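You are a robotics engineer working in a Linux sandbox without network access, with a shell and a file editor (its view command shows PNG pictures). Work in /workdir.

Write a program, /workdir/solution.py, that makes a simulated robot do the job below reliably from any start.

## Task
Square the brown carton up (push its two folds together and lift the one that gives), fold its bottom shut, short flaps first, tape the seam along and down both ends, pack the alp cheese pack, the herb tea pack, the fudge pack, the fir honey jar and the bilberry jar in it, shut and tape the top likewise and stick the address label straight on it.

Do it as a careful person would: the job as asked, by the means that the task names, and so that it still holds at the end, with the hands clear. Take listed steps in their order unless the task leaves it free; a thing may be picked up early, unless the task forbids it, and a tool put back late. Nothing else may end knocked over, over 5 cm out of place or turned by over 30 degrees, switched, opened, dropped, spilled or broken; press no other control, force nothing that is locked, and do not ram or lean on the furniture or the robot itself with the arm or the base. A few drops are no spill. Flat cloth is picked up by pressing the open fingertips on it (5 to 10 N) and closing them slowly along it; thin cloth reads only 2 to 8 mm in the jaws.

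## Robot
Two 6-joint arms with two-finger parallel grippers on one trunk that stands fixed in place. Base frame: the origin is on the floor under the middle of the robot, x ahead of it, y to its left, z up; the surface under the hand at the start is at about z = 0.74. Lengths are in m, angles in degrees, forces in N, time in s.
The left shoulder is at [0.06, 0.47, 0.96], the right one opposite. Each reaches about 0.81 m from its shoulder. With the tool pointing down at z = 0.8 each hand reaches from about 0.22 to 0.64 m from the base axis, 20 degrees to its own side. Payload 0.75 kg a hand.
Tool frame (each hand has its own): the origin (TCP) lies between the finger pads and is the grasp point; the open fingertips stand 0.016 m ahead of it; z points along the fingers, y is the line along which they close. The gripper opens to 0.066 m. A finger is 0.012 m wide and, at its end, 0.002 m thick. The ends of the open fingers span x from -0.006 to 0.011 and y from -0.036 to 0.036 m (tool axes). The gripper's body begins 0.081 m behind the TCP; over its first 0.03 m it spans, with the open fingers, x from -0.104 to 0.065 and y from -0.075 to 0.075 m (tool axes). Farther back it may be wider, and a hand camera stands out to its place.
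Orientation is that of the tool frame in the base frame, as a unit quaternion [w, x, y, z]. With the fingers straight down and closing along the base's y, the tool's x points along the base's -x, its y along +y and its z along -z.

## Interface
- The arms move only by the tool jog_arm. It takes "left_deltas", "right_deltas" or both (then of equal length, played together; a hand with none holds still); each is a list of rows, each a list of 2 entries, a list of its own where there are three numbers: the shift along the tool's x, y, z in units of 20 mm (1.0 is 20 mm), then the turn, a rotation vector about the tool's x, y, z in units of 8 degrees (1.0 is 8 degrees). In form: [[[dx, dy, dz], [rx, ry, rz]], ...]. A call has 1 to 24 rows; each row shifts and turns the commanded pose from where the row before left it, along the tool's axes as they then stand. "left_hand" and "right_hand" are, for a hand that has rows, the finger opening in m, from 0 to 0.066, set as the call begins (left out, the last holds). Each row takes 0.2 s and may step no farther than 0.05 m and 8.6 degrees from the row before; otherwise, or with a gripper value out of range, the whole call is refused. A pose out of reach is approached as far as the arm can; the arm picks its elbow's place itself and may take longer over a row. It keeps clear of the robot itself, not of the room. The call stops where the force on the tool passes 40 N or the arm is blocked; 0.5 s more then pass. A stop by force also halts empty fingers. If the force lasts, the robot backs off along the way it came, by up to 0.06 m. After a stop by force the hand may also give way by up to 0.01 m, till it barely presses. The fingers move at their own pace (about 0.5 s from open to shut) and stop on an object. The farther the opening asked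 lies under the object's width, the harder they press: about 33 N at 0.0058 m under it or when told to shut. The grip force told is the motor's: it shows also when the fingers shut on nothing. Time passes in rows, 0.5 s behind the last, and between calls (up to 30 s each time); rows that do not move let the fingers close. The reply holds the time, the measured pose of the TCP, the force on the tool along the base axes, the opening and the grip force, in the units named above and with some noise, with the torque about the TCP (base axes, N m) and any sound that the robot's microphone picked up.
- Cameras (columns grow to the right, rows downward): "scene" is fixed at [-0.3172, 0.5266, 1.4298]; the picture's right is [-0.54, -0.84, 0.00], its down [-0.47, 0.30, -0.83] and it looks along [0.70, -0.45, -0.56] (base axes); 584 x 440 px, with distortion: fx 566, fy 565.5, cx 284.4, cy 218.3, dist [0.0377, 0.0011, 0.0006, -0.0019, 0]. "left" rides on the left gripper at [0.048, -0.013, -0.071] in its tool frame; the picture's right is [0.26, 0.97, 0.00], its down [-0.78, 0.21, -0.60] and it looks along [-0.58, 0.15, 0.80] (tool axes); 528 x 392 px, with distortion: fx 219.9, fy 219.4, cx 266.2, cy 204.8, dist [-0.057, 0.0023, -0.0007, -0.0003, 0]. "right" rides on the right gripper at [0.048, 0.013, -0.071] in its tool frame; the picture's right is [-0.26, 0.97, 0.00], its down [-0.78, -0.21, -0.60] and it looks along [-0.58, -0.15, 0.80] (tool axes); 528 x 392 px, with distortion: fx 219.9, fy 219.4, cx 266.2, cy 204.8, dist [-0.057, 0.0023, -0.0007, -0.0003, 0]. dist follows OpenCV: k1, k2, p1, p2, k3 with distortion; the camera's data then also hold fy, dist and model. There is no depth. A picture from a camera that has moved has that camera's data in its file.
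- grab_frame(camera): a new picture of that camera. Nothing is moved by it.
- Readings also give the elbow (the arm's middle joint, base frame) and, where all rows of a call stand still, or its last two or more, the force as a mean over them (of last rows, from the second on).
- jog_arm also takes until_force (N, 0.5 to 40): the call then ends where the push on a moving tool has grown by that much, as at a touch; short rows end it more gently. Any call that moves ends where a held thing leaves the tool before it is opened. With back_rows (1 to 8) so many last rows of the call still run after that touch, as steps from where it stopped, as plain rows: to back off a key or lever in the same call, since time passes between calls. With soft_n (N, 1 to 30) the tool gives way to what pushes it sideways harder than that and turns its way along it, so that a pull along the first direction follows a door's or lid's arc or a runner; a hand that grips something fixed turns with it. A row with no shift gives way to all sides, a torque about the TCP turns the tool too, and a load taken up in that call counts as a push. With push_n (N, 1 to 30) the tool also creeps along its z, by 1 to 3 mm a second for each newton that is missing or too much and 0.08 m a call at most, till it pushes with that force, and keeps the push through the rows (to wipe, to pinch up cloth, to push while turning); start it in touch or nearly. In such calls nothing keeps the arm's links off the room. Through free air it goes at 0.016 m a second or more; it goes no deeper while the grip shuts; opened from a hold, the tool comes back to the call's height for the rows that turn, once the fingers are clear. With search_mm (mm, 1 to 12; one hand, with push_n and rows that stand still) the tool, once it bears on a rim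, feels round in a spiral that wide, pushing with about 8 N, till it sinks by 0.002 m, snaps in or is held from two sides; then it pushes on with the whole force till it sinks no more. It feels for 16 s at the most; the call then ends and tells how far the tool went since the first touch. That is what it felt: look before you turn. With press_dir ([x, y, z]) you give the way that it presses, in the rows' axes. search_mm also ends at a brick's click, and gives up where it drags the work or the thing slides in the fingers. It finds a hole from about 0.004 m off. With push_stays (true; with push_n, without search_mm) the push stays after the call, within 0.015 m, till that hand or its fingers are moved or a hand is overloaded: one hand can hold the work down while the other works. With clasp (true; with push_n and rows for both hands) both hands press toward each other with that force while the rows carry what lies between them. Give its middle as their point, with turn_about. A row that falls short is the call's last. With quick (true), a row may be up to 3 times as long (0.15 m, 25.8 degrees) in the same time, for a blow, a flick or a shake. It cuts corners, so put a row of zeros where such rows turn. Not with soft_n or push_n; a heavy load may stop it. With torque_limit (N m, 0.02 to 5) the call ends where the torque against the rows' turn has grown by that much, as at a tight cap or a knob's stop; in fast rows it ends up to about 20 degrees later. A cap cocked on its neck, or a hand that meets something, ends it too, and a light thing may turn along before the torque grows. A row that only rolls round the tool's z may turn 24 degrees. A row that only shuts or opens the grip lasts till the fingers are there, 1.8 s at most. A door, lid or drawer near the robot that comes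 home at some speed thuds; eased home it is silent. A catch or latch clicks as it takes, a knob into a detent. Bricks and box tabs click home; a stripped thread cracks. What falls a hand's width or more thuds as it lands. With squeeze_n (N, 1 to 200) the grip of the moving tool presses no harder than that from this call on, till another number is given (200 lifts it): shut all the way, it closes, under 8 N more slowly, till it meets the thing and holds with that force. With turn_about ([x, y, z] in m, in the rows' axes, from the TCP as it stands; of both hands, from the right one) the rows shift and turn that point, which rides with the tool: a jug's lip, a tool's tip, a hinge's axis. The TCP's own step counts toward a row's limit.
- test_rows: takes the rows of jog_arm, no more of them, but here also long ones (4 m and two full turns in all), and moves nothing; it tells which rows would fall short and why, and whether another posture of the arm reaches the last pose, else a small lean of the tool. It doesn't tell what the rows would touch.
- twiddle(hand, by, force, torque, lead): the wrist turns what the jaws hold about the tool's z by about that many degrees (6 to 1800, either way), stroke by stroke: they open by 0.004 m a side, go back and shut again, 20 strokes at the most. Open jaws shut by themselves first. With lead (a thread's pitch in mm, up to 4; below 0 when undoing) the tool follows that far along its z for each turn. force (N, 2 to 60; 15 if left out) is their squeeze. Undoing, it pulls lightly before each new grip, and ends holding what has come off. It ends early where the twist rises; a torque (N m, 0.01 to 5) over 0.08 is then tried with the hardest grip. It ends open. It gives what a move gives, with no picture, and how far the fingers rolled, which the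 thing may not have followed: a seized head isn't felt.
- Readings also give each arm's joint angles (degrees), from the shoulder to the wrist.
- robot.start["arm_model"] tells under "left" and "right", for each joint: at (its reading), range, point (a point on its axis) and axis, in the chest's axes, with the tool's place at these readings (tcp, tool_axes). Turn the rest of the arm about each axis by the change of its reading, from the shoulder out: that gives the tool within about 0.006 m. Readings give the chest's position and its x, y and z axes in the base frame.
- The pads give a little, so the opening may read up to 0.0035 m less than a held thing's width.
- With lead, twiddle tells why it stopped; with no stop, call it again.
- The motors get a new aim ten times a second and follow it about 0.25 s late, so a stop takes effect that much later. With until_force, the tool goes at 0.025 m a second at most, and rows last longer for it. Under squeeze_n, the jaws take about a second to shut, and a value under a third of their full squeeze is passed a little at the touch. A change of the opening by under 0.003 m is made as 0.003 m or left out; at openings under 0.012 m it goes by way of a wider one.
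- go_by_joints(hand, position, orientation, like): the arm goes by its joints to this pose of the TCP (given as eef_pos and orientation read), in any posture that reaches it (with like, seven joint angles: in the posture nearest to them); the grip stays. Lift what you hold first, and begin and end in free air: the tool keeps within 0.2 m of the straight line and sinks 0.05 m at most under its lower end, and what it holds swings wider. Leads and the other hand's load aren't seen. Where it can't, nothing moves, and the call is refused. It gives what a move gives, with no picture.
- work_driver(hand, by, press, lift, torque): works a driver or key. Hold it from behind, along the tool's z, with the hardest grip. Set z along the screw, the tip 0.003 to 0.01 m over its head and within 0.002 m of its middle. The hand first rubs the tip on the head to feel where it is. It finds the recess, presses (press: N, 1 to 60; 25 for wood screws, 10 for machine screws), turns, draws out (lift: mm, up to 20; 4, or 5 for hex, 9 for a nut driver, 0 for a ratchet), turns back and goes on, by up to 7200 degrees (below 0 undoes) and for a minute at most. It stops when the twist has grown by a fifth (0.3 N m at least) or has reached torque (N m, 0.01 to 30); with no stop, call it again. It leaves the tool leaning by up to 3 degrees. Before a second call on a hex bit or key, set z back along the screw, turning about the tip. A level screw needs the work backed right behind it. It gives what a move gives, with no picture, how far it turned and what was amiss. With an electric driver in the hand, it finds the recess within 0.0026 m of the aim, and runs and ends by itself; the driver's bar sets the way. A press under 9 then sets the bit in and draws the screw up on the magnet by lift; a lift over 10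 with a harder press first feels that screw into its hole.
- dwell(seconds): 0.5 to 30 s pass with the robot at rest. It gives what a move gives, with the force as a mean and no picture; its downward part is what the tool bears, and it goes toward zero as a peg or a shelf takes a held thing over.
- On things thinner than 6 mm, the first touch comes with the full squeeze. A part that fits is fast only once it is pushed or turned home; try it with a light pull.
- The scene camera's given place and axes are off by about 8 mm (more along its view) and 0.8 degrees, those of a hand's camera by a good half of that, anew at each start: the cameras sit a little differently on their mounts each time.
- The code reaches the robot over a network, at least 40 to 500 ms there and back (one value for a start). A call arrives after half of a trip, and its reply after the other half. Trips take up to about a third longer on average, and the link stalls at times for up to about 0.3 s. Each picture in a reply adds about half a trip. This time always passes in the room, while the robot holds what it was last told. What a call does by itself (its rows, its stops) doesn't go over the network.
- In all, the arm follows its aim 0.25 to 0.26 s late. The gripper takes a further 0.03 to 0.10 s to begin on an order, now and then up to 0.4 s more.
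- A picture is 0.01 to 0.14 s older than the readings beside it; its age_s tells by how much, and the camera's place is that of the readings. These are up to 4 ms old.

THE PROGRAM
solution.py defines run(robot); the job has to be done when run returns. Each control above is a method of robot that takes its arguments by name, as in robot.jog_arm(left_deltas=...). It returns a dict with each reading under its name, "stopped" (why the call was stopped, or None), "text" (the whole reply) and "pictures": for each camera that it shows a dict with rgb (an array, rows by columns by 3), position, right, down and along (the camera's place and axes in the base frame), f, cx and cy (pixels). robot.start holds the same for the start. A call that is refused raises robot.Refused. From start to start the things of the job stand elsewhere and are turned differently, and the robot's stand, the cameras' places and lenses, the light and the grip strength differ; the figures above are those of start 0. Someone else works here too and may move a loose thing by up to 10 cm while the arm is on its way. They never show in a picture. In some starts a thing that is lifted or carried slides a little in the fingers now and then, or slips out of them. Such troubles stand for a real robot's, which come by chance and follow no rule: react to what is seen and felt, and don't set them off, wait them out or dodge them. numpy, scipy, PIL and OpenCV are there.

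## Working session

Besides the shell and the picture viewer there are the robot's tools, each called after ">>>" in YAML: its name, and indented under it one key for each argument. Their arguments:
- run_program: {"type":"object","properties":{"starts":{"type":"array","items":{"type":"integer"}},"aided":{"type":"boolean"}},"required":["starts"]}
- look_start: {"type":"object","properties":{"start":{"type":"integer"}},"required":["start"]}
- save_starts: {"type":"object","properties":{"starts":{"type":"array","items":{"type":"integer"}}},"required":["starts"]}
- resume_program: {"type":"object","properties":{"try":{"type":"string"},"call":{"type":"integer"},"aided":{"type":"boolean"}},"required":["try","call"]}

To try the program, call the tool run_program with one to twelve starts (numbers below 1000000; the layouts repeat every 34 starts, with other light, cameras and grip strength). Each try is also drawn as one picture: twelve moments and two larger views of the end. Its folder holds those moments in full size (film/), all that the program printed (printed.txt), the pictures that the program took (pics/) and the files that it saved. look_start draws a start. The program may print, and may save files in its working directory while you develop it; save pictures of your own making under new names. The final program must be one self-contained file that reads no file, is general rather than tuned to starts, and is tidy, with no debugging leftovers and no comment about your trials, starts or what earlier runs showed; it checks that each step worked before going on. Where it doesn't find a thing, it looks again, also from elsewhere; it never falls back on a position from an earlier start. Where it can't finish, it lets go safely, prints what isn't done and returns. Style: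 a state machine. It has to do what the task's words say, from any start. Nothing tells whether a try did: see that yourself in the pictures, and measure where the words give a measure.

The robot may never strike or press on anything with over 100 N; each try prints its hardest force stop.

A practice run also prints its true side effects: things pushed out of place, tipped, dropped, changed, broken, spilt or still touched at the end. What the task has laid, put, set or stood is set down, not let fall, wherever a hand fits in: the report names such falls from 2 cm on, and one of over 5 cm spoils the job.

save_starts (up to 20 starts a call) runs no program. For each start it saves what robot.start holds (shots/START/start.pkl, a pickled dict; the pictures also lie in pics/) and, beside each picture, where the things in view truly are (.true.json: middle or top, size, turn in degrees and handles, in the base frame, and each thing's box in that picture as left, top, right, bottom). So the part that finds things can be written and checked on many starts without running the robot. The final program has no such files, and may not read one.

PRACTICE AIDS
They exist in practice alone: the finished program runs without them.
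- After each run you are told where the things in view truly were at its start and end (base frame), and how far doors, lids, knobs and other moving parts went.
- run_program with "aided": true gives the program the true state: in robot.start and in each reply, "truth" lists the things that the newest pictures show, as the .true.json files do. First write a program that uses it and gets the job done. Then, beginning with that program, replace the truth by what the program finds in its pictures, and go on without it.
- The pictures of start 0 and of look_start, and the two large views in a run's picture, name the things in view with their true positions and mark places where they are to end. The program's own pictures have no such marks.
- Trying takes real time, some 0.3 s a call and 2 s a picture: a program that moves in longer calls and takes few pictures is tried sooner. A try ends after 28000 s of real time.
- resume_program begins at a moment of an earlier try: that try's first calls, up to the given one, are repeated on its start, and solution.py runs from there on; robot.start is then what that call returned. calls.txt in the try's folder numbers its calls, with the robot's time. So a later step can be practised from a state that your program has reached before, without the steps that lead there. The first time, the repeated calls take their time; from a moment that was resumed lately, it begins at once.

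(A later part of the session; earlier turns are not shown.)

>>> run_program:
  starts: [235,236,237,238,239,240,241,242,243,244,245,261]

```text
start 235: the program ran to its end; ended at 1428 s after 723 calls; force stops 0; side effects: none; picture: runs/116_start235/film.png
truly, at the start (base frame, m): brown carton middle [0.447, -0.023, 0.742], turned -98.0 degrees; alp cheese pack middle [0.581, 0.325, 0.761], turned -116.0 degrees; brown carton inside top [0.398, -0.016, 0.828], turned -98.0 degrees; herb tea pack middle [0.454, 0.194, 0.762], turned 124.0 degrees; fudge pack middle [0.653, 0.135, 0.756], turned -7.0 degrees; fir honey jar middle [0.434, 0.41, 0.764], turned -169.0 degrees; bilberry jar middle [0.4, 0.32, 0.764], turned -57.0 degrees; address label middle [0.563, -0.563, 0.815], turned -80.0 degrees; brown carton left bottom flap middle [0.358, 0.025, 0.749], turned to 0.0 degrees (shut 90.0, open 0.0); brown carton left wall middle [0.452, 0.012, 0.749], turned to 2.0 degrees (shut 90.0, open 0.0); brown carton front bottom flap middle [0.349, -0.01, 0.742], turned to 0.0 degrees (shut 90.0, open 0.0); brown carton back bottom flap middle [0.326, -0.178, 0.752], turned to 0.0 degrees (shut 90.0, open 0.0); brown carton right bottom flap middle [0.325, -0.213, 0.745], turned to -0.0 degrees (shut 90.0, open 0.0); brown carton back wall middle [0.424, -0.191, 0.752], turned to 178.0 degrees (shut 90.0, open 0.0); brown carton left top flap middle [0.546, -0.001, 0.749], turned to 0.0 degrees (shut 90.0, open 0.0); brown carton right wall middle [0.419, -0.226, 0.745], turned to 2.0 degrees (shut 90.0, open 0.0)
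truly, at the end (base frame, m): brown carton middle [0.394, 0.049, 0.797], turned -27.0 degrees; address label middle [0.338, -0.062, 0.855], turned 63.0 degrees; red tape gun middle [0.504, -0.39, 0.769], turned -7.0 degrees; brown carton back wall middle [0.32, -0.108, 0.797], turned to 91.7 degrees (shut 90.0, open 0.0); brown carton back top flap middle [0.339, -0.07, 0.853], turned to 90.1 degrees (shut 90.0, open 0.0); brown carton right top flap middle [0.426, -0.066, 0.849], turned to 89.9 degrees (shut 90.0, open 0.0); label feeder middle [0.589, -0.559, 0.777], turned -80.0 degrees; brown carton right wall middle [0.465, -0.085, 0.797], turned to 88.3 degrees (shut 90.0, open 0.0); brown carton front top flap middle [0.374, 0.01, 0.853], turned to 90.2 degrees (shut 90.0, open 0.0); brown carton left top flap middle [0.287, 0.007, 0.849], turned to 89.9 degrees (shut 90.0, open 0.0); brown carton left wall middle [0.248, 0.025, 0.797], turned to 88.3 degrees (shut 90.0, open 0.0); brown carton back bottom flap middle [0.339, -0.07, 0.742], turned to 90.0 degrees (shut 90.0, open 0.0)
truly, parts that move: brown carton left bottom flap turns from 90 (shut) to 0 (open) degrees: 0 at the start, 0 to 139.9 on the way, 89.7 at the end; brown carton left wall turns from 90 (shut) to 0 (open) degrees: 2 at the start, 2 to 135 on the way, 88.3 at the end; brown carton front bottom flap turns from 90 (shut) to 0 (open) degrees: 0 at the start, -1.3 to 90.3 on the way, 90 at the end; brown carton back bottom flap turns from 90 (shut) to 0 (open) degrees: 0 at the start, -2.6 to 90.3 on the way, 90 at the end; brown carton right bottom flap turns from 90 (shut) to 0 (open) degrees: -0 at the start, -0 to 147.8 on the way, 89.7 at the end; brown carton back wall turns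 from 90 (shut) to 0 (open) degrees: 178 at the start, 45 to 178 on the way, 91.7 at the end; brown carton left top flap turns from 90 (shut) to 0 (open) degrees: 0 at the start, -85 to 127 on the way, 89.9 at the end; brown carton right wall turns from 90 (shut) to 0 (open) degrees: 2 at the start, 2 to 91.1 on the way, 88.3 at the end

start 236: the program ran to its end; ended at 1504 s after 753 calls; force stops 0; side effects: none; picture: runs/116_start236/film.png
truly, at the start (base frame, m): brown carton middle [0.468, 0.135, 0.742], turned -90.0 degrees; alp cheese pack middle [0.335, 0.383, 0.761], turned 75.0 degrees; brown carton inside top [0.418, 0.135, 0.828], turned -90.0 degrees; herb tea pack middle [0.421, 0.339, 0.762], turned -91.0 degrees; fudge pack middle [0.627, 0.37, 0.756], turned -62.0 degrees; fir honey jar middle [0.37, 0.483, 0.764], turned 116.0 degrees; bilberry jar middle [0.523, 0.304, 0.764], turned 91.0 degrees; address label middle [0.443, -0.4, 0.815], turned -90.0 degrees; brown carton back bottom flap middle [0.369, -0.035, 0.752], turned to 0.0 degrees (shut 90.0, open 0.0); brown carton back wall middle [0.468, -0.035, 0.752], turned to 178.0 degrees (shut 90.0, open 0.0); brown carton front bottom flap middle [0.369, 0.135, 0.742], turned to 0.0 degrees (shut 90.0, open 0.0); brown carton left bottom flap middle [0.373, 0.17, 0.749], turned to 0.0 degrees (shut 90.0, open 0.0); brown carton left wall middle [0.468, 0.17, 0.749], turned to 2.0 degrees (shut 90.0, open 0.0); brown carton back top flap middle [0.567, -0.035, 0.752], turned to 0.0 degrees (shut 90.0, open 0.0); brown carton front top flap middle [0.567, 0.135, 0.742], turned to 0.0 degrees (shut 90.0, open 0.0); brown carton left top flap middle [0.563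, 0.17, 0.749], turned to 0.0 degrees (shut 90.0, open 0.0)
truly, at the end (base frame, m): brown carton middle [0.407, 0.062, 0.797], turned -26.0 degrees; alp cheese pack middle [0.443, -0.021, 0.768], turned 154.0 degrees; fudge pack middle [0.345, -0.047, 0.759], turned -116.0 degrees; fir honey jar middle [0.405, -0.085, 0.772], turned -45.0 degrees; address label middle [0.443, -0.4, 0.815], turned -90.0 degrees; label feeder middle [0.469, -0.4, 0.777], turned -90.0 degrees; brown carton back top flap middle [0.347, -0.065, 0.88], turned to 50.7 degrees (shut 90.0, open 0.0); brown carton back wall middle [0.332, -0.095, 0.797], turned to 90.5 degrees (shut 90.0, open 0.0); brown carton front top flap middle [0.392, 0.032, 0.881], turned to 49.8 degrees (shut 90.0, open 0.0); brown carton right top flap middle [0.44, -0.051, 0.851], turned to 87.7 degrees (shut 90.0, open 0.0); brown carton left top flap middle [0.299, 0.018, 0.851], turned to 87.6 degrees (shut 90.0, open 0.0); brown carton left wall middle [0.26, 0.036, 0.797], turned to 89.5 degrees (shut 90.0, open 0.0); brown carton right wall middle [0.479, -0.07, 0.797], turned to 89.5 degrees (shut 90.0, open 0.0); red tape gun middle [0.567, -0.175, 0.767], turned 29.0 degrees
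truly, parts that move: brown carton back bottom flap turns from 90 (shut) to 0 (open) degrees: 0 at the start, -2.6 to 90.3 on the way, 90 at the end; brown carton back wall turns from 90 (shut) to 0 (open) degrees: 178 at the start, 45 to 178 on the way, 90.5 at the end; brown carton front bottom flap turns from 90 (shut) to 0 (open) degrees: 0 at the start, 0 to 90.3 on the way, 90 at the end; brown carton left bottom flap turns from 90 (shut) to 0 (open) degrees: 0 at the start, 0 to 148.5 on the way, 89.7 at the end; brown carton left wall turns from 90 (shut) to 0 (open) degrees: 2 at the start, 2 to 135 on the way, 89.5 at the end; brown carton back top flap turns from 90 (shut) to 0 (open) degrees: 0 at the start, -82.3 to 90.3 on the way, 50.7 at the end; brown carton front top flap turns from 90 (shut) to 0 (open) degrees: 0 at the start, -79.8 to 90.3 on the way, 49.8 at the end; brown carton left top flap turns from 90 (shut) to 0 (open) degrees: 0 at the start, -86.9 to 125.6 on the way, 87.6 at the end
While trying to take up the tape gun: the arm stopped: stopped in row 9 (right hand): the held thing left the tool; the commanded pose is now the measured one.
While trying to take up the tape gun: the tape gun has been moved.
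While trying to take up the tape gun: a goal is out of reach.
While trying to take up the tape gun: the tape gun has been moved.
While trying to take up the tape gun: the tape gun's handle is not in the hand.
Giving up at the carton's top, with 5 of 5 goods packed. Not done: take up the tape gun, and all that follows it.

start 237: the program ran to its end; ended at 1225 s after 705 calls; force stops 0; side effects: none; picture: runs/116_start237/film.png
truly, at the start (base frame, m): brown carton middle [0.397, 0.096, 0.742], turned -115.0 degrees; alp cheese pack middle [0.239, 0.306, 0.761], turned 168.0 degrees; brown carton inside top [0.352, 0.117, 0.828], turned -115.0 degrees; herb tea pack middle [0.356, 0.356, 0.762], turned -75.0 degrees; fudge pack middle [0.318, 0.494, 0.756], turned 28.0 degrees; fir honey jar middle [0.508, 0.38, 0.764], turned 174.0 degrees; bilberry jar middle [0.458, 0.291, 0.764], turned 101.0 degrees; address label middle [0.316, -0.457, 0.815], turned -94.0 degrees; brown carton back wall middle [0.325, -0.058, 0.752], turned to 178.0 degrees (shut 90.0, open 0.0); brown carton back top flap middle [0.414, -0.1, 0.752], turned to 0.0 degrees (shut 90.0, open 0.0); brown carton back bottom flap middle [0.235, -0.016, 0.752], turned to 0.0 degrees (shut 90.0, open 0.0); brown carton left wall middle [0.411, 0.128, 0.749], turned to 2.0 degrees (shut 90.0, open 0.0); brown carton front top flap middle [0.486, 0.054, 0.742], turned to 0.0 degrees (shut 90.0, open 0.0); brown carton front bottom flap middle [0.307, 0.138, 0.742], turned to 0.0 degrees (shut 90.0, open 0.0); brown carton left top flap middle [0.497, 0.087, 0.749], turned to 0.0 degrees (shut 90.0, open 0.0); brown carton left bottom flap middle [0.325, 0.168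, 0.749], turned to 0.0 degrees (shut 90.0, open 0.0)
truly, at the end (base frame, m): brown carton middle [0.399, 0.06, 0.797], turned -26.0 degrees; address label middle [0.343, -0.054, 0.855], turned 64.0 degrees; label feeder middle [0.342, -0.458, 0.777], turned -94.0 degrees; red tape gun middle [0.456, -0.288, 0.769], turned 4.0 degrees; brown carton back wall middle [0.325, -0.098, 0.797], turned to 91.3 degrees (shut 90.0, open 0.0); brown carton back top flap middle [0.344, -0.059, 0.853], turned to 90.2 degrees (shut 90.0, open 0.0); brown carton right top flap middle [0.432, -0.055, 0.849], turned to 89.9 degrees (shut 90.0, open 0.0); brown carton front top flap middle [0.38, 0.021, 0.853], turned to 90.2 degrees (shut 90.0, open 0.0); brown carton left top flap middle [0.292, 0.017, 0.849], turned to 89.9 degrees (shut 90.0, open 0.0); brown carton right wall middle [0.471, -0.073, 0.797], turned to 88.7 degrees (shut 90.0, open 0.0); brown carton left wall middle [0.253, 0.035, 0.797], turned to 88.7 degrees (shut 90.0, open 0.0)
truly, parts that move: brown carton back wall turns from 90 (shut) to 0 (open) degrees: 178 at the start, 45 to 178 on the way, 91.3 at the end; brown carton back top flap turns from 90 (shut) to 0 (open) degrees: 0 at the start, -86.1 to 90.3 on the way, 90.2 at the end; brown carton back bottom flap turns from 90 (shut) to 0 (open) degrees: 0 at the start, -2.6 to 90.3 on the way, 90 at the end; brown carton left wall turns from 90 (shut) to 0 (open) degrees: 2 at the start, 2 to 135 on the way, 88.7 at the end; brown carton front top flap turns from 90 (shut) to 0 (open) degrees: 0 at the start, -81.5 to 90.3 on the way, 90.2 at the end; brown carton front bottom flap turns from 90 (shut) to 0 (open) degrees: 0 at the start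, 0 to 90.3 on the way, 90 at the end; brown carton left top flap turns from 90 (shut) to 0 (open) degrees: 0 at the start, -85 to 127 on the way, 89.9 at the end; brown carton left bottom flap turns from 90 (shut) to 0 (open) degrees: 0 at the start, 0 to 142.4 on the way, 89.7 at the end
While trying to take up the goods: the arm stopped: stopped in row 8 (left hand): the held thing left the tool; the commanded pose is now the measured one.

start 238: the program ran to its end; ended at 1218 s after 717 calls; force stops 0; side effects: none; picture: runs/116_start238/film.png
truly, at the start (base frame, m): brown carton middle [0.387, -0.003, 0.742], turned -63.0 degrees; alp cheese pack middle [0.303, 0.24, 0.761], turned -24.0 degrees; brown carton inside top [0.342, -0.026, 0.828], turned -63.0 degrees; herb tea pack middle [0.356, 0.435, 0.762], turned -78.0 degrees; fudge pack middle [0.427, 0.233, 0.756], turned 44.0 degrees; fir honey jar middle [0.523, 0.209, 0.764], turned 104.0 degrees; bilberry jar middle [0.3, 0.335, 0.764], turned -164.0 degrees; address label middle [0.483, -0.588, 0.815], turned -68.0 degrees; brown carton left bottom flap middle [0.286, -0.016, 0.749], turned to 0.0 degrees (shut 90.0, open 0.0); brown carton front bottom flap middle [0.299, -0.049, 0.742], turned to 0.0 degrees (shut 90.0, open 0.0); brown carton left wall middle [0.37, 0.028, 0.749], turned to 2.0 degrees (shut 90.0, open 0.0); brown carton back bottom flap middle [0.376, -0.2, 0.752], turned to 0.0 degrees (shut 90.0, open 0.0); brown carton back wall middle [0.464, -0.154, 0.752], turned to 178.0 degrees (shut 90.0, open 0.0); brown carton left top flap middle [0.455, 0.071, 0.749], turned to 0.0 degrees (shut 90.0, open 0.0); brown carton front top flap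 middle [0.474, 0.042, 0.742], turned to 0.0 degrees (shut 90.0, open 0.0); brown carton back top flap middle [0.552, -0.109, 0.752], turned to 0.0 degrees (shut 90.0, open 0.0)
truly, at the end (base frame, m): brown carton middle [0.404, 0.051, 0.797], turned -27.0 degrees; address label middle [0.349, -0.062, 0.855], turned 61.0 degrees; red tape gun middle [0.509, -0.364, 0.769], turned -2.0 degrees; label feeder middle [0.507, -0.579, 0.777], turned -68.0 degrees; brown carton back wall middle [0.328, -0.105, 0.797], turned to 91.5 degrees (shut 90.0, open 0.0); brown carton back top flap middle [0.348, -0.066, 0.853], turned to 90.2 degrees (shut 90.0, open 0.0); brown carton right top flap middle [0.436, -0.063, 0.849], turned to 90.0 degrees (shut 90.0, open 0.0); brown carton right wall middle [0.474, -0.082, 0.797], turned to 88.5 degrees (shut 90.0, open 0.0); brown carton front top flap middle [0.384, 0.013, 0.853], turned to 90.2 degrees (shut 90.0, open 0.0); brown carton left top flap middle [0.296, 0.01, 0.849], turned to 90.0 degrees (shut 90.0, open 0.0); brown carton left wall middle [0.257, 0.029, 0.797], turned to 88.5 degrees (shut 90.0, open 0.0); brown carton back bottom flap middle [0.348, -0.066, 0.742], turned to 90.0 degrees (shut 90.0, open 0.0)
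truly, parts that move: brown carton left bottom flap turns from 90 (shut) to 0 (open) degrees: 0 at the start, 0 to 148.3 on the way, 89.7 at the end; brown carton front bottom flap turns from 90 (shut) to 0 (open) degrees: 0 at the start, 0 to 90.3 on the way, 90 at the end; brown carton left wall turns from 90 (shut) to 0 (open) degrees: 2 at the start, 2 to 135 on the way, 88.5 at the end; brown carton back bottom flap turns from 90 (shut) to 0 (open) degrees: 0 at the start, -2.6 to 90.3 on the way, 90 at the end; brown carton back wall turns from 90 (shut) to 0 (open) degrees: 178 at the start, 45 to 178 on the way, 91.5 at the end; brown carton left top flap turns from 90 (shut) to 0 (open) degrees: 0 at the start, -86.2 to 127 on the way, 90 at the end; brown carton front top flap turns from 90 (shut) to 0 (open) degrees: 0 at the start, -84.4 to 90.3 on the way, 90.2 at the end; brown carton back top flap turns from 90 (shut) to 0 (open) degrees: 0 at the start, -85.5 to 90.3 on the way, 90.2 at the end
While trying to take up the goods: the arm stopped: stopped in row 6 (left hand): the held thing left the tool; the commanded pose is now the measured one.

start 239: the program ran to its end; ended at 1319 s after 708 calls; force stops 0; side effects: none; picture: runs/116_start239/film.png
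truly, at the start (base frame, m): brown carton middle [0.418, 0.085, 0.742], turned -90.0 degrees; alp cheese pack middle [0.353, 0.302, 0.761], turned 19.0 degrees; brown carton inside top [0.368, 0.085, 0.828], turned -90.0 degrees; herb tea pack middle [0.52, 0.42, 0.762], turned -135.0 degrees; fudge pack middle [0.486, 0.273, 0.756], turned 155.0 degrees; fir honey jar middle [0.382, 0.494, 0.764], turned -117.0 degrees; bilberry jar middle [0.268, 0.436, 0.764], turned 41.0 degrees; address label middle [0.393, -0.45, 0.815], turned -90.0 degrees; brown carton front bottom flap middle [0.319, 0.085, 0.742], turned to 0.0 degrees (shut 90.0, open 0.0); brown carton back bottom flap middle [0.319, -0.085, 0.752], turned to 0.0 degrees (shut 90.0, open 0.0); brown carton back wall middle [0.418, -0.085, 0.752], turned to 178.0 degrees (shut 90.0, open 0.0); brown carton left bottom flap middle [0.323, 0.12, 0.749], turned to 0.0 degrees (shut 90.0, open 0.0); brown carton left wall middle [0.418, 0.12, 0.749], turned to 2.0 degrees (shut 90.0, open 0.0); brown carton front top flap middle [0.517, 0.085, 0.742], turned to 0.0 degrees (shut 90.0, open 0.0); brown carton back top flap middle [0.517, -0.085, 0.752], turned to 0.0 degrees (shut 90.0, open 0.0); brown carton left top flap middle [0.513, 0.12, 0.749], turned to 0.0 degrees (shut 90.0, open 0.0)
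truly, at the end (base frame, m): brown carton middle [0.394, 0.044, 0.797], turned -26.0 degrees; address label middle [0.338, -0.07, 0.855], turned 64.0 degrees; label feeder middle [0.419, -0.45, 0.777], turned -90.0 degrees; red tape gun middle [0.444, -0.292, 0.769], turned 5.0 degrees; brown carton back top flap middle [0.337, -0.074, 0.853], turned to 90.3 degrees (shut 90.0, open 0.0); brown carton back wall middle [0.318, -0.113, 0.797], turned to 90.3 degrees (shut 90.0, open 0.0); brown carton right top flap middle [0.426, -0.069, 0.849], turned to 90.0 degrees (shut 90.0, open 0.0); brown carton right wall middle [0.465, -0.088, 0.797], turned to 89.7 degrees (shut 90.0, open 0.0); brown carton front top flap middle [0.375, 0.005, 0.853], turned to 90.2 degrees (shut 90.0, open 0.0); brown carton left top flap middle [0.285, 0.0, 0.849], turned to 90.0 degrees (shut 90.0, open 0.0)
truly, parts that move: brown carton front bottom flap turns from 90 (shut) to 0 (open) degrees: 0 at the start, 0 to 90.3 on the way, 90 at the end; brown carton back bottom flap turns from 90 (shut) to 0 (open) degrees: 0 at the start, -2.6 to 90.3 on the way, 90 at the end; brown carton back wall turns from 90 (shut) to 0 (open) degrees: 178 at the start, 45 to 178 on the way, 90.3 at the end; brown carton left bottom flap turns from 90 (shut) to 0 (open) degrees: 0 at the start, 0 to 146.3 on the way, 89.7 at the end; brown carton left wall turns from 90 (shut) to 0 (open) degrees: 2 at the start, 2 to 135 on the way, 89.7 at the end; brown carton front top flap turns from 90 (shut) to 0 (open) degrees: 0 at the start, -82 to 90.3 on the way, 90.2 at the end; brown carton back top flap turns from 90 (shut) to 0 (open) degrees: 0 at the start, -84.8 to 90.3 on the way, 90.3 at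 the end; brown carton left top flap turns from 90 (shut) to 0 (open) degrees: 0 at the start, -82.7 to 124.1 on the way, 90 at the end

start 240: the program ran to its end; ended at 1502 s after 717 calls; force stops 0; side effects: none; picture: runs/116_start240/film.png
truly, at the start (base frame, m): brown carton middle [0.389, 0.124, 0.742], turned -79.0 degrees; alp cheese pack middle [0.398, 0.362, 0.761], turned 173.0 degrees; brown carton inside top [0.341, 0.114, 0.828], turned -79.0 degrees; herb tea pack middle [0.555, 0.295, 0.762], turned -92.0 degrees; fudge pack middle [0.553, 0.457, 0.756], turned 79.0 degrees; fir honey jar middle [0.378, 0.507, 0.764], turned -87.0 degrees; bilberry jar middle [0.674, 0.411, 0.764], turned -126.0 degrees; address label middle [0.377, -0.448, 0.815], turned -59.0 degrees; brown carton back bottom flap middle [0.325, -0.062, 0.752], turned to 0.0 degrees (shut 90.0, open 0.0); brown carton back wall middle [0.422, -0.043, 0.752], turned to 178.0 degrees (shut 90.0, open 0.0); brown carton front bottom flap middle [0.292, 0.105, 0.742], turned to 0.0 degrees (shut 90.0, open 0.0); brown carton left bottom flap middle [0.29, 0.14, 0.749], turned to 0.0 degrees (shut 90.0, open 0.0); brown carton back top flap middle [0.519, -0.024, 0.752], turned to 0.0 degrees (shut 90.0, open 0.0); brown carton left wall middle [0.383, 0.158, 0.749], turned to 2.0 degrees (shut 90.0, open 0.0); brown carton front top flap middle [0.486, 0.142, 0.742], turned to 0.0 degrees (shut 90.0, open 0.0); brown carton left top flap middle [0.476, 0.176, 0.749], turned to 0.0 degrees (shut 90.0, open 0.0)
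truly, at the end (base frame, m): brown carton middle [0.401, 0.058, 0.797], turned -26.0 degrees; address label middle [0.348, -0.056, 0.855], turned 63.0 degrees; label feeder middle [0.399, -0.434, 0.777], turned -59.0 degrees; red tape gun middle [0.478, -0.234, 0.769], turned 13.0 degrees; brown carton back wall middle [0.33, -0.101, 0.797], turned to 91.7 degrees (shut 90.0, open 0.0); brown carton back top flap middle [0.349, -0.062, 0.853], turned to 90.2 degrees (shut 90.0, open 0.0); brown carton right top flap middle [0.436, -0.056, 0.849], turned to 90.0 degrees (shut 90.0, open 0.0); brown carton front top flap middle [0.382, 0.019, 0.853], turned to 90.2 degrees (shut 90.0, open 0.0); brown carton left top flap middle [0.295, 0.014, 0.849], turned to 90.0 degrees (shut 90.0, open 0.0); brown carton right wall middle [0.475, -0.074, 0.797], turned to 88.3 degrees (shut 90.0, open 0.0); brown carton left wall middle [0.255, 0.031, 0.797], turned to 88.3 degrees (shut 90.0, open 0.0)
truly, parts that move: brown carton back bottom flap turns from 90 (shut) to 0 (open) degrees: 0 at the start, -2.6 to 90.3 on the way, 90 at the end; brown carton back wall turns from 90 (shut) to 0 (open) degrees: 178 at the start, 45 to 178 on the way, 91.7 at the end; brown carton front bottom flap turns from 90 (shut) to 0 (open) degrees: 0 at the start, 0 to 90.3 on the way, 90 at the end; brown carton left bottom flap turns from 90 (shut) to 0 (open) degrees: 0 at the start, 0 to 144.6 on the way, 89.7 at the end; brown carton back top flap turns from 90 (shut) to 0 (open) degrees: 0 at the start, -83.2 to 90.3 on the way, 90.2 at the end; brown carton left wall turns from 90 (shut) to 0 (open) degrees: 2 at the start, 2 to 135 on the way, 88.3 at the end; brown carton front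 top flap turns from 90 (shut) to 0 (open) degrees: 0 at the start, -83.7 to 90.3 on the way, 90.2 at the end; brown carton left top flap turns from 90 (shut) to 0 (open) degrees: 0 at the start, -80.8 to 127 on the way, 90 at the end

start 241: the program ran to its end; ended at 1454 s after 751 calls; force stops 0; side effects: none; picture: runs/116_start241/film.png
truly, at the start (base frame, m): brown carton middle [0.468, -0.015, 0.742], turned -90.0 degrees; alp cheese pack middle [0.333, 0.167, 0.761], turned 174.0 degrees; brown carton inside top [0.418, -0.015, 0.828], turned -90.0 degrees; herb tea pack middle [0.388, 0.36, 0.762], turned 97.0 degrees; fudge pack middle [0.648, 0.151, 0.756], turned 177.0 degrees; fir honey jar middle [0.596, 0.253, 0.764], turned 78.0 degrees; bilberry jar middle [0.526, 0.28, 0.764], turned 0.0 degrees; address label middle [0.443, -0.55, 0.815], turned -90.0 degrees; brown carton front bottom flap middle [0.369, -0.015, 0.742], turned to 0.0 degrees (shut 90.0, open 0.0); brown carton left bottom flap middle [0.373, 0.02, 0.749], turned to 0.0 degrees (shut 90.0, open 0.0); brown carton back bottom flap middle [0.369, -0.185, 0.752], turned to 0.0 degrees (shut 90.0, open 0.0); brown carton left wall middle [0.468, 0.02, 0.749], turned to 2.0 degrees (shut 90.0, open 0.0); brown carton back wall middle [0.468, -0.185, 0.752], turned to 178.0 degrees (shut 90.0, open 0.0); brown carton left top flap middle [0.563, 0.02, 0.749], turned to 0.0 degrees (shut 90.0, open 0.0); brown carton front top flap middle [0.567, -0.015, 0.742], turned to 0.0 degrees (shut 90.0, open 0.0); brown carton back top flap middle [0.567, -0.185, 0.752], turned to 0.0 degrees (shut 90.0, open 0.0)
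truly, at the end (base frame, m): brown carton middle [0.398, 0.057, 0.797], turned -27.0 degrees; address label middle [0.331, -0.052, 0.855], turned 63.0 degrees; red tape gun middle [0.496, -0.388, 0.769], turned -7.0 degrees; label feeder middle [0.469, -0.55, 0.777], turned -90.0 degrees; brown carton back wall middle [0.321, -0.098, 0.797], turned to 90.6 degrees (shut 90.0, open 0.0); brown carton back top flap middle [0.341, -0.06, 0.853], turned to 90.2 degrees (shut 90.0, open 0.0); brown carton right top flap middle [0.43, -0.056, 0.849], turned to 90.0 degrees (shut 90.0, open 0.0); brown carton front top flap middle [0.379, 0.019, 0.853], turned to 90.2 degrees (shut 90.0, open 0.0); brown carton left top flap middle [0.29, 0.015, 0.849], turned to 90.0 degrees (shut 90.0, open 0.0); brown carton right wall middle [0.468, -0.075, 0.797], turned to 89.4 degrees (shut 90.0, open 0.0); brown carton left wall middle [0.251, 0.034, 0.797], turned to 89.4 degrees (shut 90.0, open 0.0)
truly, parts that move: brown carton front bottom flap turns from 90 (shut) to 0 (open) degrees: 0 at the start, 0 to 90.3 on the way, 90 at the end; brown carton left bottom flap turns from 90 (shut) to 0 (open) degrees: 0 at the start, 0 to 147.7 on the way, 89.7 at the end; brown carton back bottom flap turns from 90 (shut) to 0 (open) degrees: 0 at the start, -2.5 to 90.3 on the way, 90 at the end; brown carton left wall turns from 90 (shut) to 0 (open) degrees: 2 at the start, 2 to 135 on the way, 89.4 at the end; brown carton back wall turns from 90 (shut) to 0 (open) degrees: 178 at the start, 45 to 178 on the way, 90.6 at the end; brown carton left top flap turns from 90 (shut) to 0 (open) degrees: 0 at the start, -84.6 to 127.1 on the way, 90 at the end; brown carton front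 top flap turns from 90 (shut) to 0 (open) degrees: 0 at the start, -82.4 to 90.3 on the way, 90.2 at the end; brown carton back top flap turns from 90 (shut) to 0 (open) degrees: 0 at the start, -84.7 to 90.3 on the way, 90.2 at the end
While trying to open its top: the carton has been moved.
While trying to stick the label on: the carton has been moved.

start 242: the program ran to its end; ended at 1372 s after 709 calls; force stops 0; side effects: none; picture: runs/116_start242/film.png
truly, at the start (base frame, m): alp cheese pack middle [0.249, 0.256, 0.761], turned 179.0 degrees; brown carton inside top [0.222, 0.064, 0.828], turned -78.0 degrees; herb tea pack middle [0.317, 0.451, 0.762], turned -71.0 degrees; fudge pack middle [0.364, 0.299, 0.756], turned -11.0 degrees; fir honey jar middle [0.474, 0.462, 0.764], turned -168.0 degrees; bilberry jar middle [0.515, 0.333, 0.764], turned -174.0 degrees; address label middle [0.265, -0.484, 0.815], turned -121.0 degrees; brown carton left wall middle [0.264, 0.109, 0.749], turned to 2.0 degrees (shut 90.0, open 0.0); brown carton back wall middle [0.305, -0.092, 0.752], turned to 178.0 degrees (shut 90.0, open 0.0); brown carton front top flap middle [0.368, 0.095, 0.742], turned to 0.0 degrees (shut 90.0, open 0.0); brown carton left top flap middle [0.357, 0.128, 0.749], turned to 0.0 degrees (shut 90.0, open 0.0); brown carton front bottom flap middle [0.174, 0.054, 0.742], turned to 0.0 degrees (shut 90.0, open 0.0); brown carton left bottom flap middle [0.171, 0.089, 0.749], turned to 0.0 degrees (shut 90.0, open 0.0); brown carton back top flap middle [0.402, -0.072, 0.752], turned to 0.0 degrees (shut 90.0, open 0.0); brown carton back bottom flap middle [0.209, -0.112, 0.752], turned to 0.0 degrees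 (shut 90.0, open 0.0); brown carton right top flap middle [0.406, -0.107, 0.745], turned to -0.0 degrees (shut 90.0, open 0.0)
truly, at the end (base frame, m): brown carton middle [0.402, 0.059, 0.797], turned -27.0 degrees; address label middle [0.346, -0.053, 0.855], turned 61.0 degrees; label feeder middle [0.287, -0.498, 0.777], turned -120.0 degrees; red tape gun middle [0.48, -0.319, 0.769], turned 5.0 degrees; brown carton back wall middle [0.326, -0.097, 0.797], turned to 91.1 degrees (shut 90.0, open 0.0); brown carton back top flap middle [0.345, -0.059, 0.853], turned to 90.2 degrees (shut 90.0, open 0.0); brown carton right top flap middle [0.434, -0.056, 0.849], turned to 90.0 degrees (shut 90.0, open 0.0); brown carton front top flap middle [0.383, 0.02, 0.853], turned to 90.2 degrees (shut 90.0, open 0.0); brown carton left top flap middle [0.294, 0.018, 0.849], turned to 90.0 degrees (shut 90.0, open 0.0); brown carton right wall middle [0.472, -0.075, 0.797], turned to 88.9 degrees (shut 90.0, open 0.0); brown carton left wall middle [0.256, 0.037, 0.797], turned to 88.9 degrees (shut 90.0, open 0.0)
truly, parts that move: brown carton left wall turns from 90 (shut) to 0 (open) degrees: 2 at the start, 2 to 135 on the way, 88.9 at the end; brown carton back wall turns from 90 (shut) to 0 (open) degrees: 178 at the start, 45 to 178 on the way, 91.1 at the end; brown carton front top flap turns from 90 (shut) to 0 (open) degrees: 0 at the start, -80.1 to 90.3 on the way, 90.2 at the end; brown carton left top flap turns from 90 (shut) to 0 (open) degrees: 0 at the start, -86.3 to 127 on the way, 90 at the end; brown carton front bottom flap turns from 90 (shut) to 0 (open) degrees: 0 at the start, -1.5 to 90.4 on the way, 90 at the end; brown carton left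 bottom flap turns from 90 (shut) to 0 (open) degrees: 0 at the start, 0 to 147.5 on the way, 89.7 at the end; brown carton back top flap turns from 90 (shut) to 0 (open) degrees: 0 at the start, -85.9 to 90.3 on the way, 90.2 at the end; brown carton back bottom flap turns from 90 (shut) to 0 (open) degrees: 0 at the start, -2.5 to 90.4 on the way, 90 at the end

start 243: the program ran to its end; ended at 1337 s after 712 calls; force stops 0; side effects: none; picture: runs/116_start243/film.png
truly, at the start (base frame, m): brown carton middle [0.368, 0.135, 0.742], turned -90.0 degrees; alp cheese pack middle [0.296, 0.422, 0.761], turned -92.0 degrees; brown carton inside top [0.318, 0.135, 0.828], turned -90.0 degrees; herb tea pack middle [0.541, 0.388, 0.762], turned -117.0 degrees; fudge pack middle [0.36, 0.332, 0.756], turned -168.0 degrees; fir honey jar middle [0.348, 0.546, 0.764], turned -177.0 degrees; bilberry jar middle [0.218, 0.499, 0.764], turned -15.0 degrees; address label middle [0.343, -0.4, 0.815], turned -90.0 degrees; brown carton back bottom flap middle [0.269, -0.035, 0.752], turned to 0.0 degrees (shut 90.0, open 0.0); brown carton front bottom flap middle [0.269, 0.135, 0.742], turned to 0.0 degrees (shut 90.0, open 0.0); brown carton back wall middle [0.368, -0.035, 0.752], turned to 178.0 degrees (shut 90.0, open 0.0); brown carton left bottom flap middle [0.273, 0.17, 0.749], turned to 0.0 degrees (shut 90.0, open 0.0); brown carton left wall middle [0.368, 0.17, 0.749], turned to 2.0 degrees (shut 90.0, open 0.0); brown carton back top flap middle [0.467, -0.035, 0.752], turned to 0.0 degrees (shut 90.0, open 0.0); brown carton front top flap middle [0.467, 0.135, 0.742], turned to 0.0 degrees (shut 90.0, open 0.0); brown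 carton left top flap middle [0.463, 0.17, 0.749], turned to 0.0 degrees (shut 90.0, open 0.0)
truly, at the end (base frame, m): brown carton middle [0.397, 0.068, 0.797], turned -26.0 degrees; address label middle [0.343, -0.047, 0.855], turned 64.0 degrees; label feeder middle [0.369, -0.4, 0.777], turned -90.0 degrees; red tape gun middle [0.402, -0.242, 0.769], turned 5.0 degrees; brown carton back wall middle [0.323, -0.089, 0.797], turned to 90.3 degrees (shut 90.0, open 0.0); brown carton back top flap middle [0.341, -0.05, 0.853], turned to 90.2 degrees (shut 90.0, open 0.0); brown carton right top flap middle [0.431, -0.045, 0.849], turned to 90.0 degrees (shut 90.0, open 0.0); brown carton front top flap middle [0.379, 0.029, 0.853], turned to 90.2 degrees (shut 90.0, open 0.0); brown carton left top flap middle [0.289, 0.024, 0.849], turned to 90.0 degrees (shut 90.0, open 0.0); brown carton left wall middle [0.25, 0.042, 0.797], turned to 89.7 degrees (shut 90.0, open 0.0); brown carton right wall middle [0.47, -0.063, 0.797], turned to 89.7 degrees (shut 90.0, open 0.0)
truly, parts that move: brown carton back bottom flap turns from 90 (shut) to 0 (open) degrees: 0 at the start, -2.5 to 90.3 on the way, 90 at the end; brown carton front bottom flap turns from 90 (shut) to 0 (open) degrees: 0 at the start, -1.5 to 90.3 on the way, 90 at the end; brown carton back wall turns from 90 (shut) to 0 (open) degrees: 178 at the start, 45 to 178 on the way, 90.3 at the end; brown carton left bottom flap turns from 90 (shut) to 0 (open) degrees: 0 at the start, 0 to 148.5 on the way, 89.7 at the end; brown carton left wall turns from 90 (shut) to 0 (open) degrees: 2 at the start, 2 to 135 on the way, 89.7 at the end; brown carton back top flap turns from 90 (shut) to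 0 (open) degrees: 0 at the start, -84.7 to 90.3 on the way, 90.2 at the end; brown carton front top flap turns from 90 (shut) to 0 (open) degrees: 0 at the start, -81.4 to 90.3 on the way, 90.2 at the end; brown carton left top flap turns from 90 (shut) to 0 (open) degrees: 0 at the start, -84.2 to 127 on the way, 90 at the end

start 244: the program ran to its end; ended at 1339 s after 681 calls; force stops 0; side effects: none; picture: runs/116_start244/film.png
truly, at the start (base frame, m): brown carton middle [0.405, 0.048, 0.742], turned -78.0 degrees; alp cheese pack middle [0.362, 0.257, 0.761], turned 44.0 degrees; brown carton inside top [0.356, 0.038, 0.828], turned -78.0 degrees; herb tea pack middle [0.461, 0.297, 0.762], turned 86.0 degrees; fudge pack middle [0.639, 0.366, 0.756], turned 135.0 degrees; fir honey jar middle [0.365, 0.404, 0.764], turned 97.0 degrees; bilberry jar middle [0.533, 0.424, 0.764], turned -3.0 degrees; address label middle [0.413, -0.53, 0.815], turned -83.0 degrees; brown carton back bottom flap middle [0.343, -0.139, 0.752], turned to 0.0 degrees (shut 90.0, open 0.0); brown carton front bottom flap middle [0.308, 0.028, 0.742], turned to 0.0 degrees (shut 90.0, open 0.0); brown carton left bottom flap middle [0.305, 0.063, 0.749], turned to 0.0 degrees (shut 90.0, open 0.0); brown carton back wall middle [0.44, -0.119, 0.752], turned to 178.0 degrees (shut 90.0, open 0.0); brown carton left wall middle [0.398, 0.082, 0.749], turned to 2.0 degrees (shut 90.0, open 0.0); brown carton left top flap middle [0.491, 0.101, 0.749], turned to 0.0 degrees (shut 90.0, open 0.0); brown carton front top flap middle [0.502, 0.068, 0.742], turned to 0.0 degrees (shut 90.0, open 0.0); brown carton back top flap middle [0.536, -0.099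, 0.752], turned to 0.0 degrees (shut 90.0, open 0.0)
truly, at the end (base frame, m): brown carton middle [0.402, 0.067, 0.797], turned -25.0 degrees; address label middle [0.348, -0.047, 0.855], turned 63.0 degrees; label feeder middle [0.439, -0.527, 0.777], turned -83.0 degrees; red tape gun middle [0.472, -0.341, 0.769], turned -7.0 degrees; brown carton back wall middle [0.33, -0.091, 0.797], turned to 90.5 degrees (shut 90.0, open 0.0); brown carton back top flap middle [0.348, -0.052, 0.853], turned to 90.2 degrees (shut 90.0, open 0.0); brown carton right top flap middle [0.437, -0.046, 0.849], turned to 90.0 degrees (shut 90.0, open 0.0); brown carton front top flap middle [0.384, 0.028, 0.853], turned to 90.2 degrees (shut 90.0, open 0.0); brown carton left top flap middle [0.295, 0.021, 0.849], turned to 90.0 degrees (shut 90.0, open 0.0); brown carton right wall middle [0.477, -0.063, 0.797], turned to 89.5 degrees (shut 90.0, open 0.0); brown carton left wall middle [0.255, 0.039, 0.797], turned to 89.5 degrees (shut 90.0, open 0.0)
truly, parts that move: brown carton back bottom flap turns from 90 (shut) to 0 (open) degrees: 0 at the start, -2.5 to 90.3 on the way, 90 at the end; brown carton front bottom flap turns from 90 (shut) to 0 (open) degrees: 0 at the start, -0.5 to 90.3 on the way, 90 at the end; brown carton left bottom flap turns from 90 (shut) to 0 (open) degrees: 0 at the start, 0 to 147.9 on the way, 89.7 at the end; brown carton back wall turns from 90 (shut) to 0 (open) degrees: 178 at the start, 45 to 178 on the way, 90.5 at the end; brown carton left wall turns from 90 (shut) to 0 (open) degrees: 2 at the start, 2 to 135 on the way, 89.5 at the end; brown carton left top flap turns from 90 (shut) to 0 (open) degrees: 0 at the start, -83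 to 127 on the way, 90 at the end; brown carton front top flap turns from 90 (shut) to 0 (open) degrees: 0 at the start, -84.3 to 90.3 on the way, 90.2 at the end; brown carton back top flap turns from 90 (shut) to 0 (open) degrees: 0 at the start, -83.4 to 90.3 on the way, 90.2 at the end

start 245: the program ran to its end; ended at 1277 s after 710 calls; force stops 0; side effects: none; picture: runs/116_start245/film.png
truly, at the start (base frame, m): brown carton middle [0.444, 0.122, 0.742], turned -85.0 degrees; alp cheese pack middle [0.327, 0.489, 0.761], turned 155.0 degrees; brown carton inside top [0.394, 0.117, 0.828], turned -85.0 degrees; herb tea pack middle [0.355, 0.345, 0.762], turned 125.0 degrees; fudge pack middle [0.512, 0.517, 0.756], turned -175.0 degrees; fir honey jar middle [0.497, 0.349, 0.764], turned 45.0 degrees; bilberry jar middle [0.249, 0.34, 0.764], turned 5.0 degrees; address label middle [0.255, -0.421, 0.815], turned -99.0 degrees; brown carton back bottom flap middle [0.361, -0.057, 0.752], turned to 0.0 degrees (shut 90.0, open 0.0); brown carton back wall middle [0.46, -0.048, 0.752], turned to 178.0 degrees (shut 90.0, open 0.0); brown carton front bottom flap middle [0.345, 0.112, 0.742], turned to 0.0 degrees (shut 90.0, open 0.0); brown carton left bottom flap middle [0.346, 0.147, 0.749], turned to 0.0 degrees (shut 90.0, open 0.0); brown carton left wall middle [0.44, 0.156, 0.749], turned to 2.0 degrees (shut 90.0, open 0.0); brown carton back top flap middle [0.558, -0.038, 0.752], turned to 0.0 degrees (shut 90.0, open 0.0); brown carton front top flap middle [0.542, 0.131, 0.742], turned to 0.0 degrees (shut 90.0, open 0.0); red tape gun middle [0.431, -0.259, 0.769], turned 1.0 degrees
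truly, at the end (base frame, m): brown carton middle [0.397, 0.05, 0.797], turned -26.0 degrees; address label middle [0.339, -0.061, 0.855], turned 62.0 degrees; label feeder middle [0.281, -0.425, 0.777], turned -99.0 degrees; red tape gun middle [0.446, -0.257, 0.769], turned 1.0 degrees; brown carton back wall middle [0.319, -0.105, 0.797], turned to 89.9 degrees (shut 90.0, open 0.0); brown carton back top flap middle [0.338, -0.066, 0.853], turned to 90.2 degrees (shut 90.0, open 0.0); brown carton right top flap middle [0.429, -0.062, 0.849], turned to 89.9 degrees (shut 90.0, open 0.0); brown carton right wall middle [0.467, -0.081, 0.797], turned to 90.1 degrees (shut 90.0, open 0.0); brown carton front top flap middle [0.377, 0.012, 0.853], turned to 90.2 degrees (shut 90.0, open 0.0); brown carton left top flap middle [0.287, 0.007, 0.849], turned to 89.9 degrees (shut 90.0, open 0.0); brown carton left wall middle [0.249, 0.026, 0.797], turned to 90.1 degrees (shut 90.0, open 0.0)
truly, parts that move: brown carton back bottom flap turns from 90 (shut) to 0 (open) degrees: 0 at the start, -2.6 to 90.3 on the way, 90 at the end; brown carton back wall turns from 90 (shut) to 0 (open) degrees: 178 at the start, 45 to 178 on the way, 89.9 at the end; brown carton front bottom flap turns from 90 (shut) to 0 (open) degrees: 0 at the start, 0 to 90.3 on the way, 90 at the end; brown carton left bottom flap turns from 90 (shut) to 0 (open) degrees: 0 at the start, 0 to 148.2 on the way, 89.7 at the end; brown carton left wall turns from 90 (shut) to 0 (open) degrees: 2 at the start, 2 to 135 on the way, 90.1 at the end; brown carton back top flap turns from 90 (shut) to 0 (open) degrees: 0 at the start, -84.5 to 90.3 on the way, 90.2 at the end; brown carton front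 top flap turns from 90 (shut) to 0 (open) degrees: 0 at the start, -82.6 to 90.3 on the way, 90.2 at the end; brown carton left top flap turns from 90 (shut) to 0 (open) degrees: 0 at the start, -83 to 127.1 on the way, 89.9 at the end
While trying to take up the goods: the bilberry jar has been moved.

start 261: the program ran to its end; ended at 1352 s after 706 calls; force stops 0; side effects: none; picture: runs/116_start261/film.png
truly, at the start (base frame, m): brown carton middle [0.418, 0.085, 0.742], turned -90.0 degrees; alp cheese pack middle [0.294, 0.259, 0.761], turned 21.0 degrees; brown carton inside top [0.368, 0.085, 0.828], turned -90.0 degrees; herb tea pack middle [0.342, 0.406, 0.762], turned -75.0 degrees; fudge pack middle [0.574, 0.297, 0.756], turned -161.0 degrees; fir honey jar middle [0.504, 0.48, 0.764], turned 170.0 degrees; bilberry jar middle [0.458, 0.356, 0.764], turned 95.0 degrees; address label middle [0.393, -0.45, 0.815], turned -90.0 degrees; brown carton back bottom flap middle [0.319, -0.085, 0.752], turned to 0.0 degrees (shut 90.0, open 0.0); brown carton back wall middle [0.418, -0.085, 0.752], turned to 178.0 degrees (shut 90.0, open 0.0); brown carton front bottom flap middle [0.319, 0.085, 0.742], turned to 0.0 degrees (shut 90.0, open 0.0); brown carton left bottom flap middle [0.323, 0.12, 0.749], turned to 0.0 degrees (shut 90.0, open 0.0); brown carton left wall middle [0.418, 0.12, 0.749], turned to 2.0 degrees (shut 90.0, open 0.0); brown carton back top flap middle [0.517, -0.085, 0.752], turned to 0.0 degrees (shut 90.0, open 0.0); brown carton front top flap middle [0.517, 0.085, 0.742], turned to 0.0 degrees (shut 90.0, open 0.0); brown carton left top flap middle [0.513, 0.12, 0.749], turned to 0.0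 degrees (shut 90.0, open 0.0)
truly, at the end (base frame, m): brown carton middle [0.404, 0.043, 0.797], turned -27.0 degrees; address label middle [0.348, -0.071, 0.855], turned 62.0 degrees; label feeder middle [0.419, -0.45, 0.777], turned -90.0 degrees; red tape gun middle [0.447, -0.293, 0.769], turned 5.0 degrees; brown carton back top flap middle [0.347, -0.074, 0.853], turned to 90.2 degrees (shut 90.0, open 0.0); brown carton back wall middle [0.328, -0.113, 0.797], turned to 91.0 degrees (shut 90.0, open 0.0); brown carton right top flap middle [0.435, -0.071, 0.849], turned to 90.0 degrees (shut 90.0, open 0.0); brown carton right wall middle [0.474, -0.09, 0.797], turned to 89.0 degrees (shut 90.0, open 0.0); brown carton front top flap middle [0.384, 0.005, 0.853], turned to 90.2 degrees (shut 90.0, open 0.0); brown carton left top flap middle [0.296, 0.002, 0.849], turned to 90.0 degrees (shut 90.0, open 0.0)
truly, parts that move: brown carton back bottom flap turns from 90 (shut) to 0 (open) degrees: 0 at the start, -2.5 to 90.3 on the way, 90 at the end; brown carton back wall turns from 90 (shut) to 0 (open) degrees: 178 at the start, 45 to 178 on the way, 91 at the end; brown carton front bottom flap turns from 90 (shut) to 0 (open) degrees: 0 at the start, 0 to 90.3 on the way, 90 at the end; brown carton left bottom flap turns from 90 (shut) to 0 (open) degrees: 0 at the start, 0 to 147.8 on the way, 89.7 at the end; brown carton left wall turns from 90 (shut) to 0 (open) degrees: 2 at the start, 2 to 135 on the way, 89 at the end; brown carton back top flap turns from 90 (shut) to 0 (open) degrees: 0 at the start, -84.3 to 90.3 on the way, 90.2 at the end; brown carton front top flap turns from 90 (shut) to 0 (open) degrees: 0 at the start, -80.5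 to 90.3 on the way, 90.2 at the end; brown carton left top flap turns from 90 (shut) to 0 (open) degrees: 0 at the start, -81.7 to 127 on the way, 90 at the end
```

```bash
cd /workdir; cmp solution.py sol_ctx28a.py && echo same; ls runs/116_start236/pics | grep png | tail -32 | tr '\n' ' '; echo; tail -75 runs/116_start236/calls.txt | cut -c1-110 | head -30; cat tmp/tl.py
```

```text
same
721_right.png 722_scene.png 724_right.png 725_scene.png 727_right.png 728_scene.png 730_right.png 731_scene.png 733_right.png 734_scene.png 736_left.png 737_right.png 738_scene.png 747_right.png 748_scene.png 750_right.png 751_scene.png 753_right.png 754_scene.png 756_right.png 757_scene.png 759_right.png 760_scene.png 762_right.png 763_scene.png 765_right.png 766_scene.png 768_right.png 769_scene.png 772_left.png 773_right.png 774_scene.png 
679 1353.7 s jog_arm
680 1354.0 s grab_frame
681 1354.5 s grab_frame
682 1360.4 s jog_arm
683 1360.7 s grab_frame
684 1361.2 s grab_frame
685 1364.9 s jog_arm
686 1365.2 s grab_frame
687 1365.7 s grab_frame
688 1373.7 s jog_arm
689 1374.9 s jog_arm
690 1375.2 s grab_frame
691 1375.6 s grab_frame
692 1378.0 s jog_arm
693 1378.2 s grab_frame
694 1378.7 s grab_frame
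695 1380.9 s jog_arm
696 1381.2 s grab_frame
697 1381.6 s grab_frame
698 1385.8 s jog_arm
699 1386.1 s grab_frame
700 1386.5 s grab_frame
701 1399.8 s jog_arm
702 1400.1 s grab_frame
703 1400.5 s grab_frame
704 1406.9 s jog_arm
705 1407.2 s grab_frame
706 1407.6 s grab_frame
707 1408.0 s grab_frame
708 1409.5 s jog_arm
import sys,cv2,numpy as np,glob
run=sys.argv[1]; cols=int(sys.argv[2]); sc=float(sys.argv[3]); ims=[]
for n in sys.argv[4:]:
    f=glob.glob(f'/workdir/runs/{run}/pics/{int(n):03d}_*.png')[0]
    im=cv2.resize(cv2.imread(f),(int(528*sc),int(392*sc)),interpolation=cv2.INTER_AREA); cv2.putText(im,n,(4,16),0,0.55,(0,255,255),2); ims.append(im)
ims+=[ims[0]*0]*(-len(ims)%cols)
cv2.imwrite('/workdir/tmp/m.png',np.vstack([np.hstack(ims[i:i+cols]) for i in range(0,len(ims),cols)]))
```

```bash
cd /workdir; python3 tmp/tl.py 116_start236 2 1 747 768 773 774
```

```text
(no output)
```

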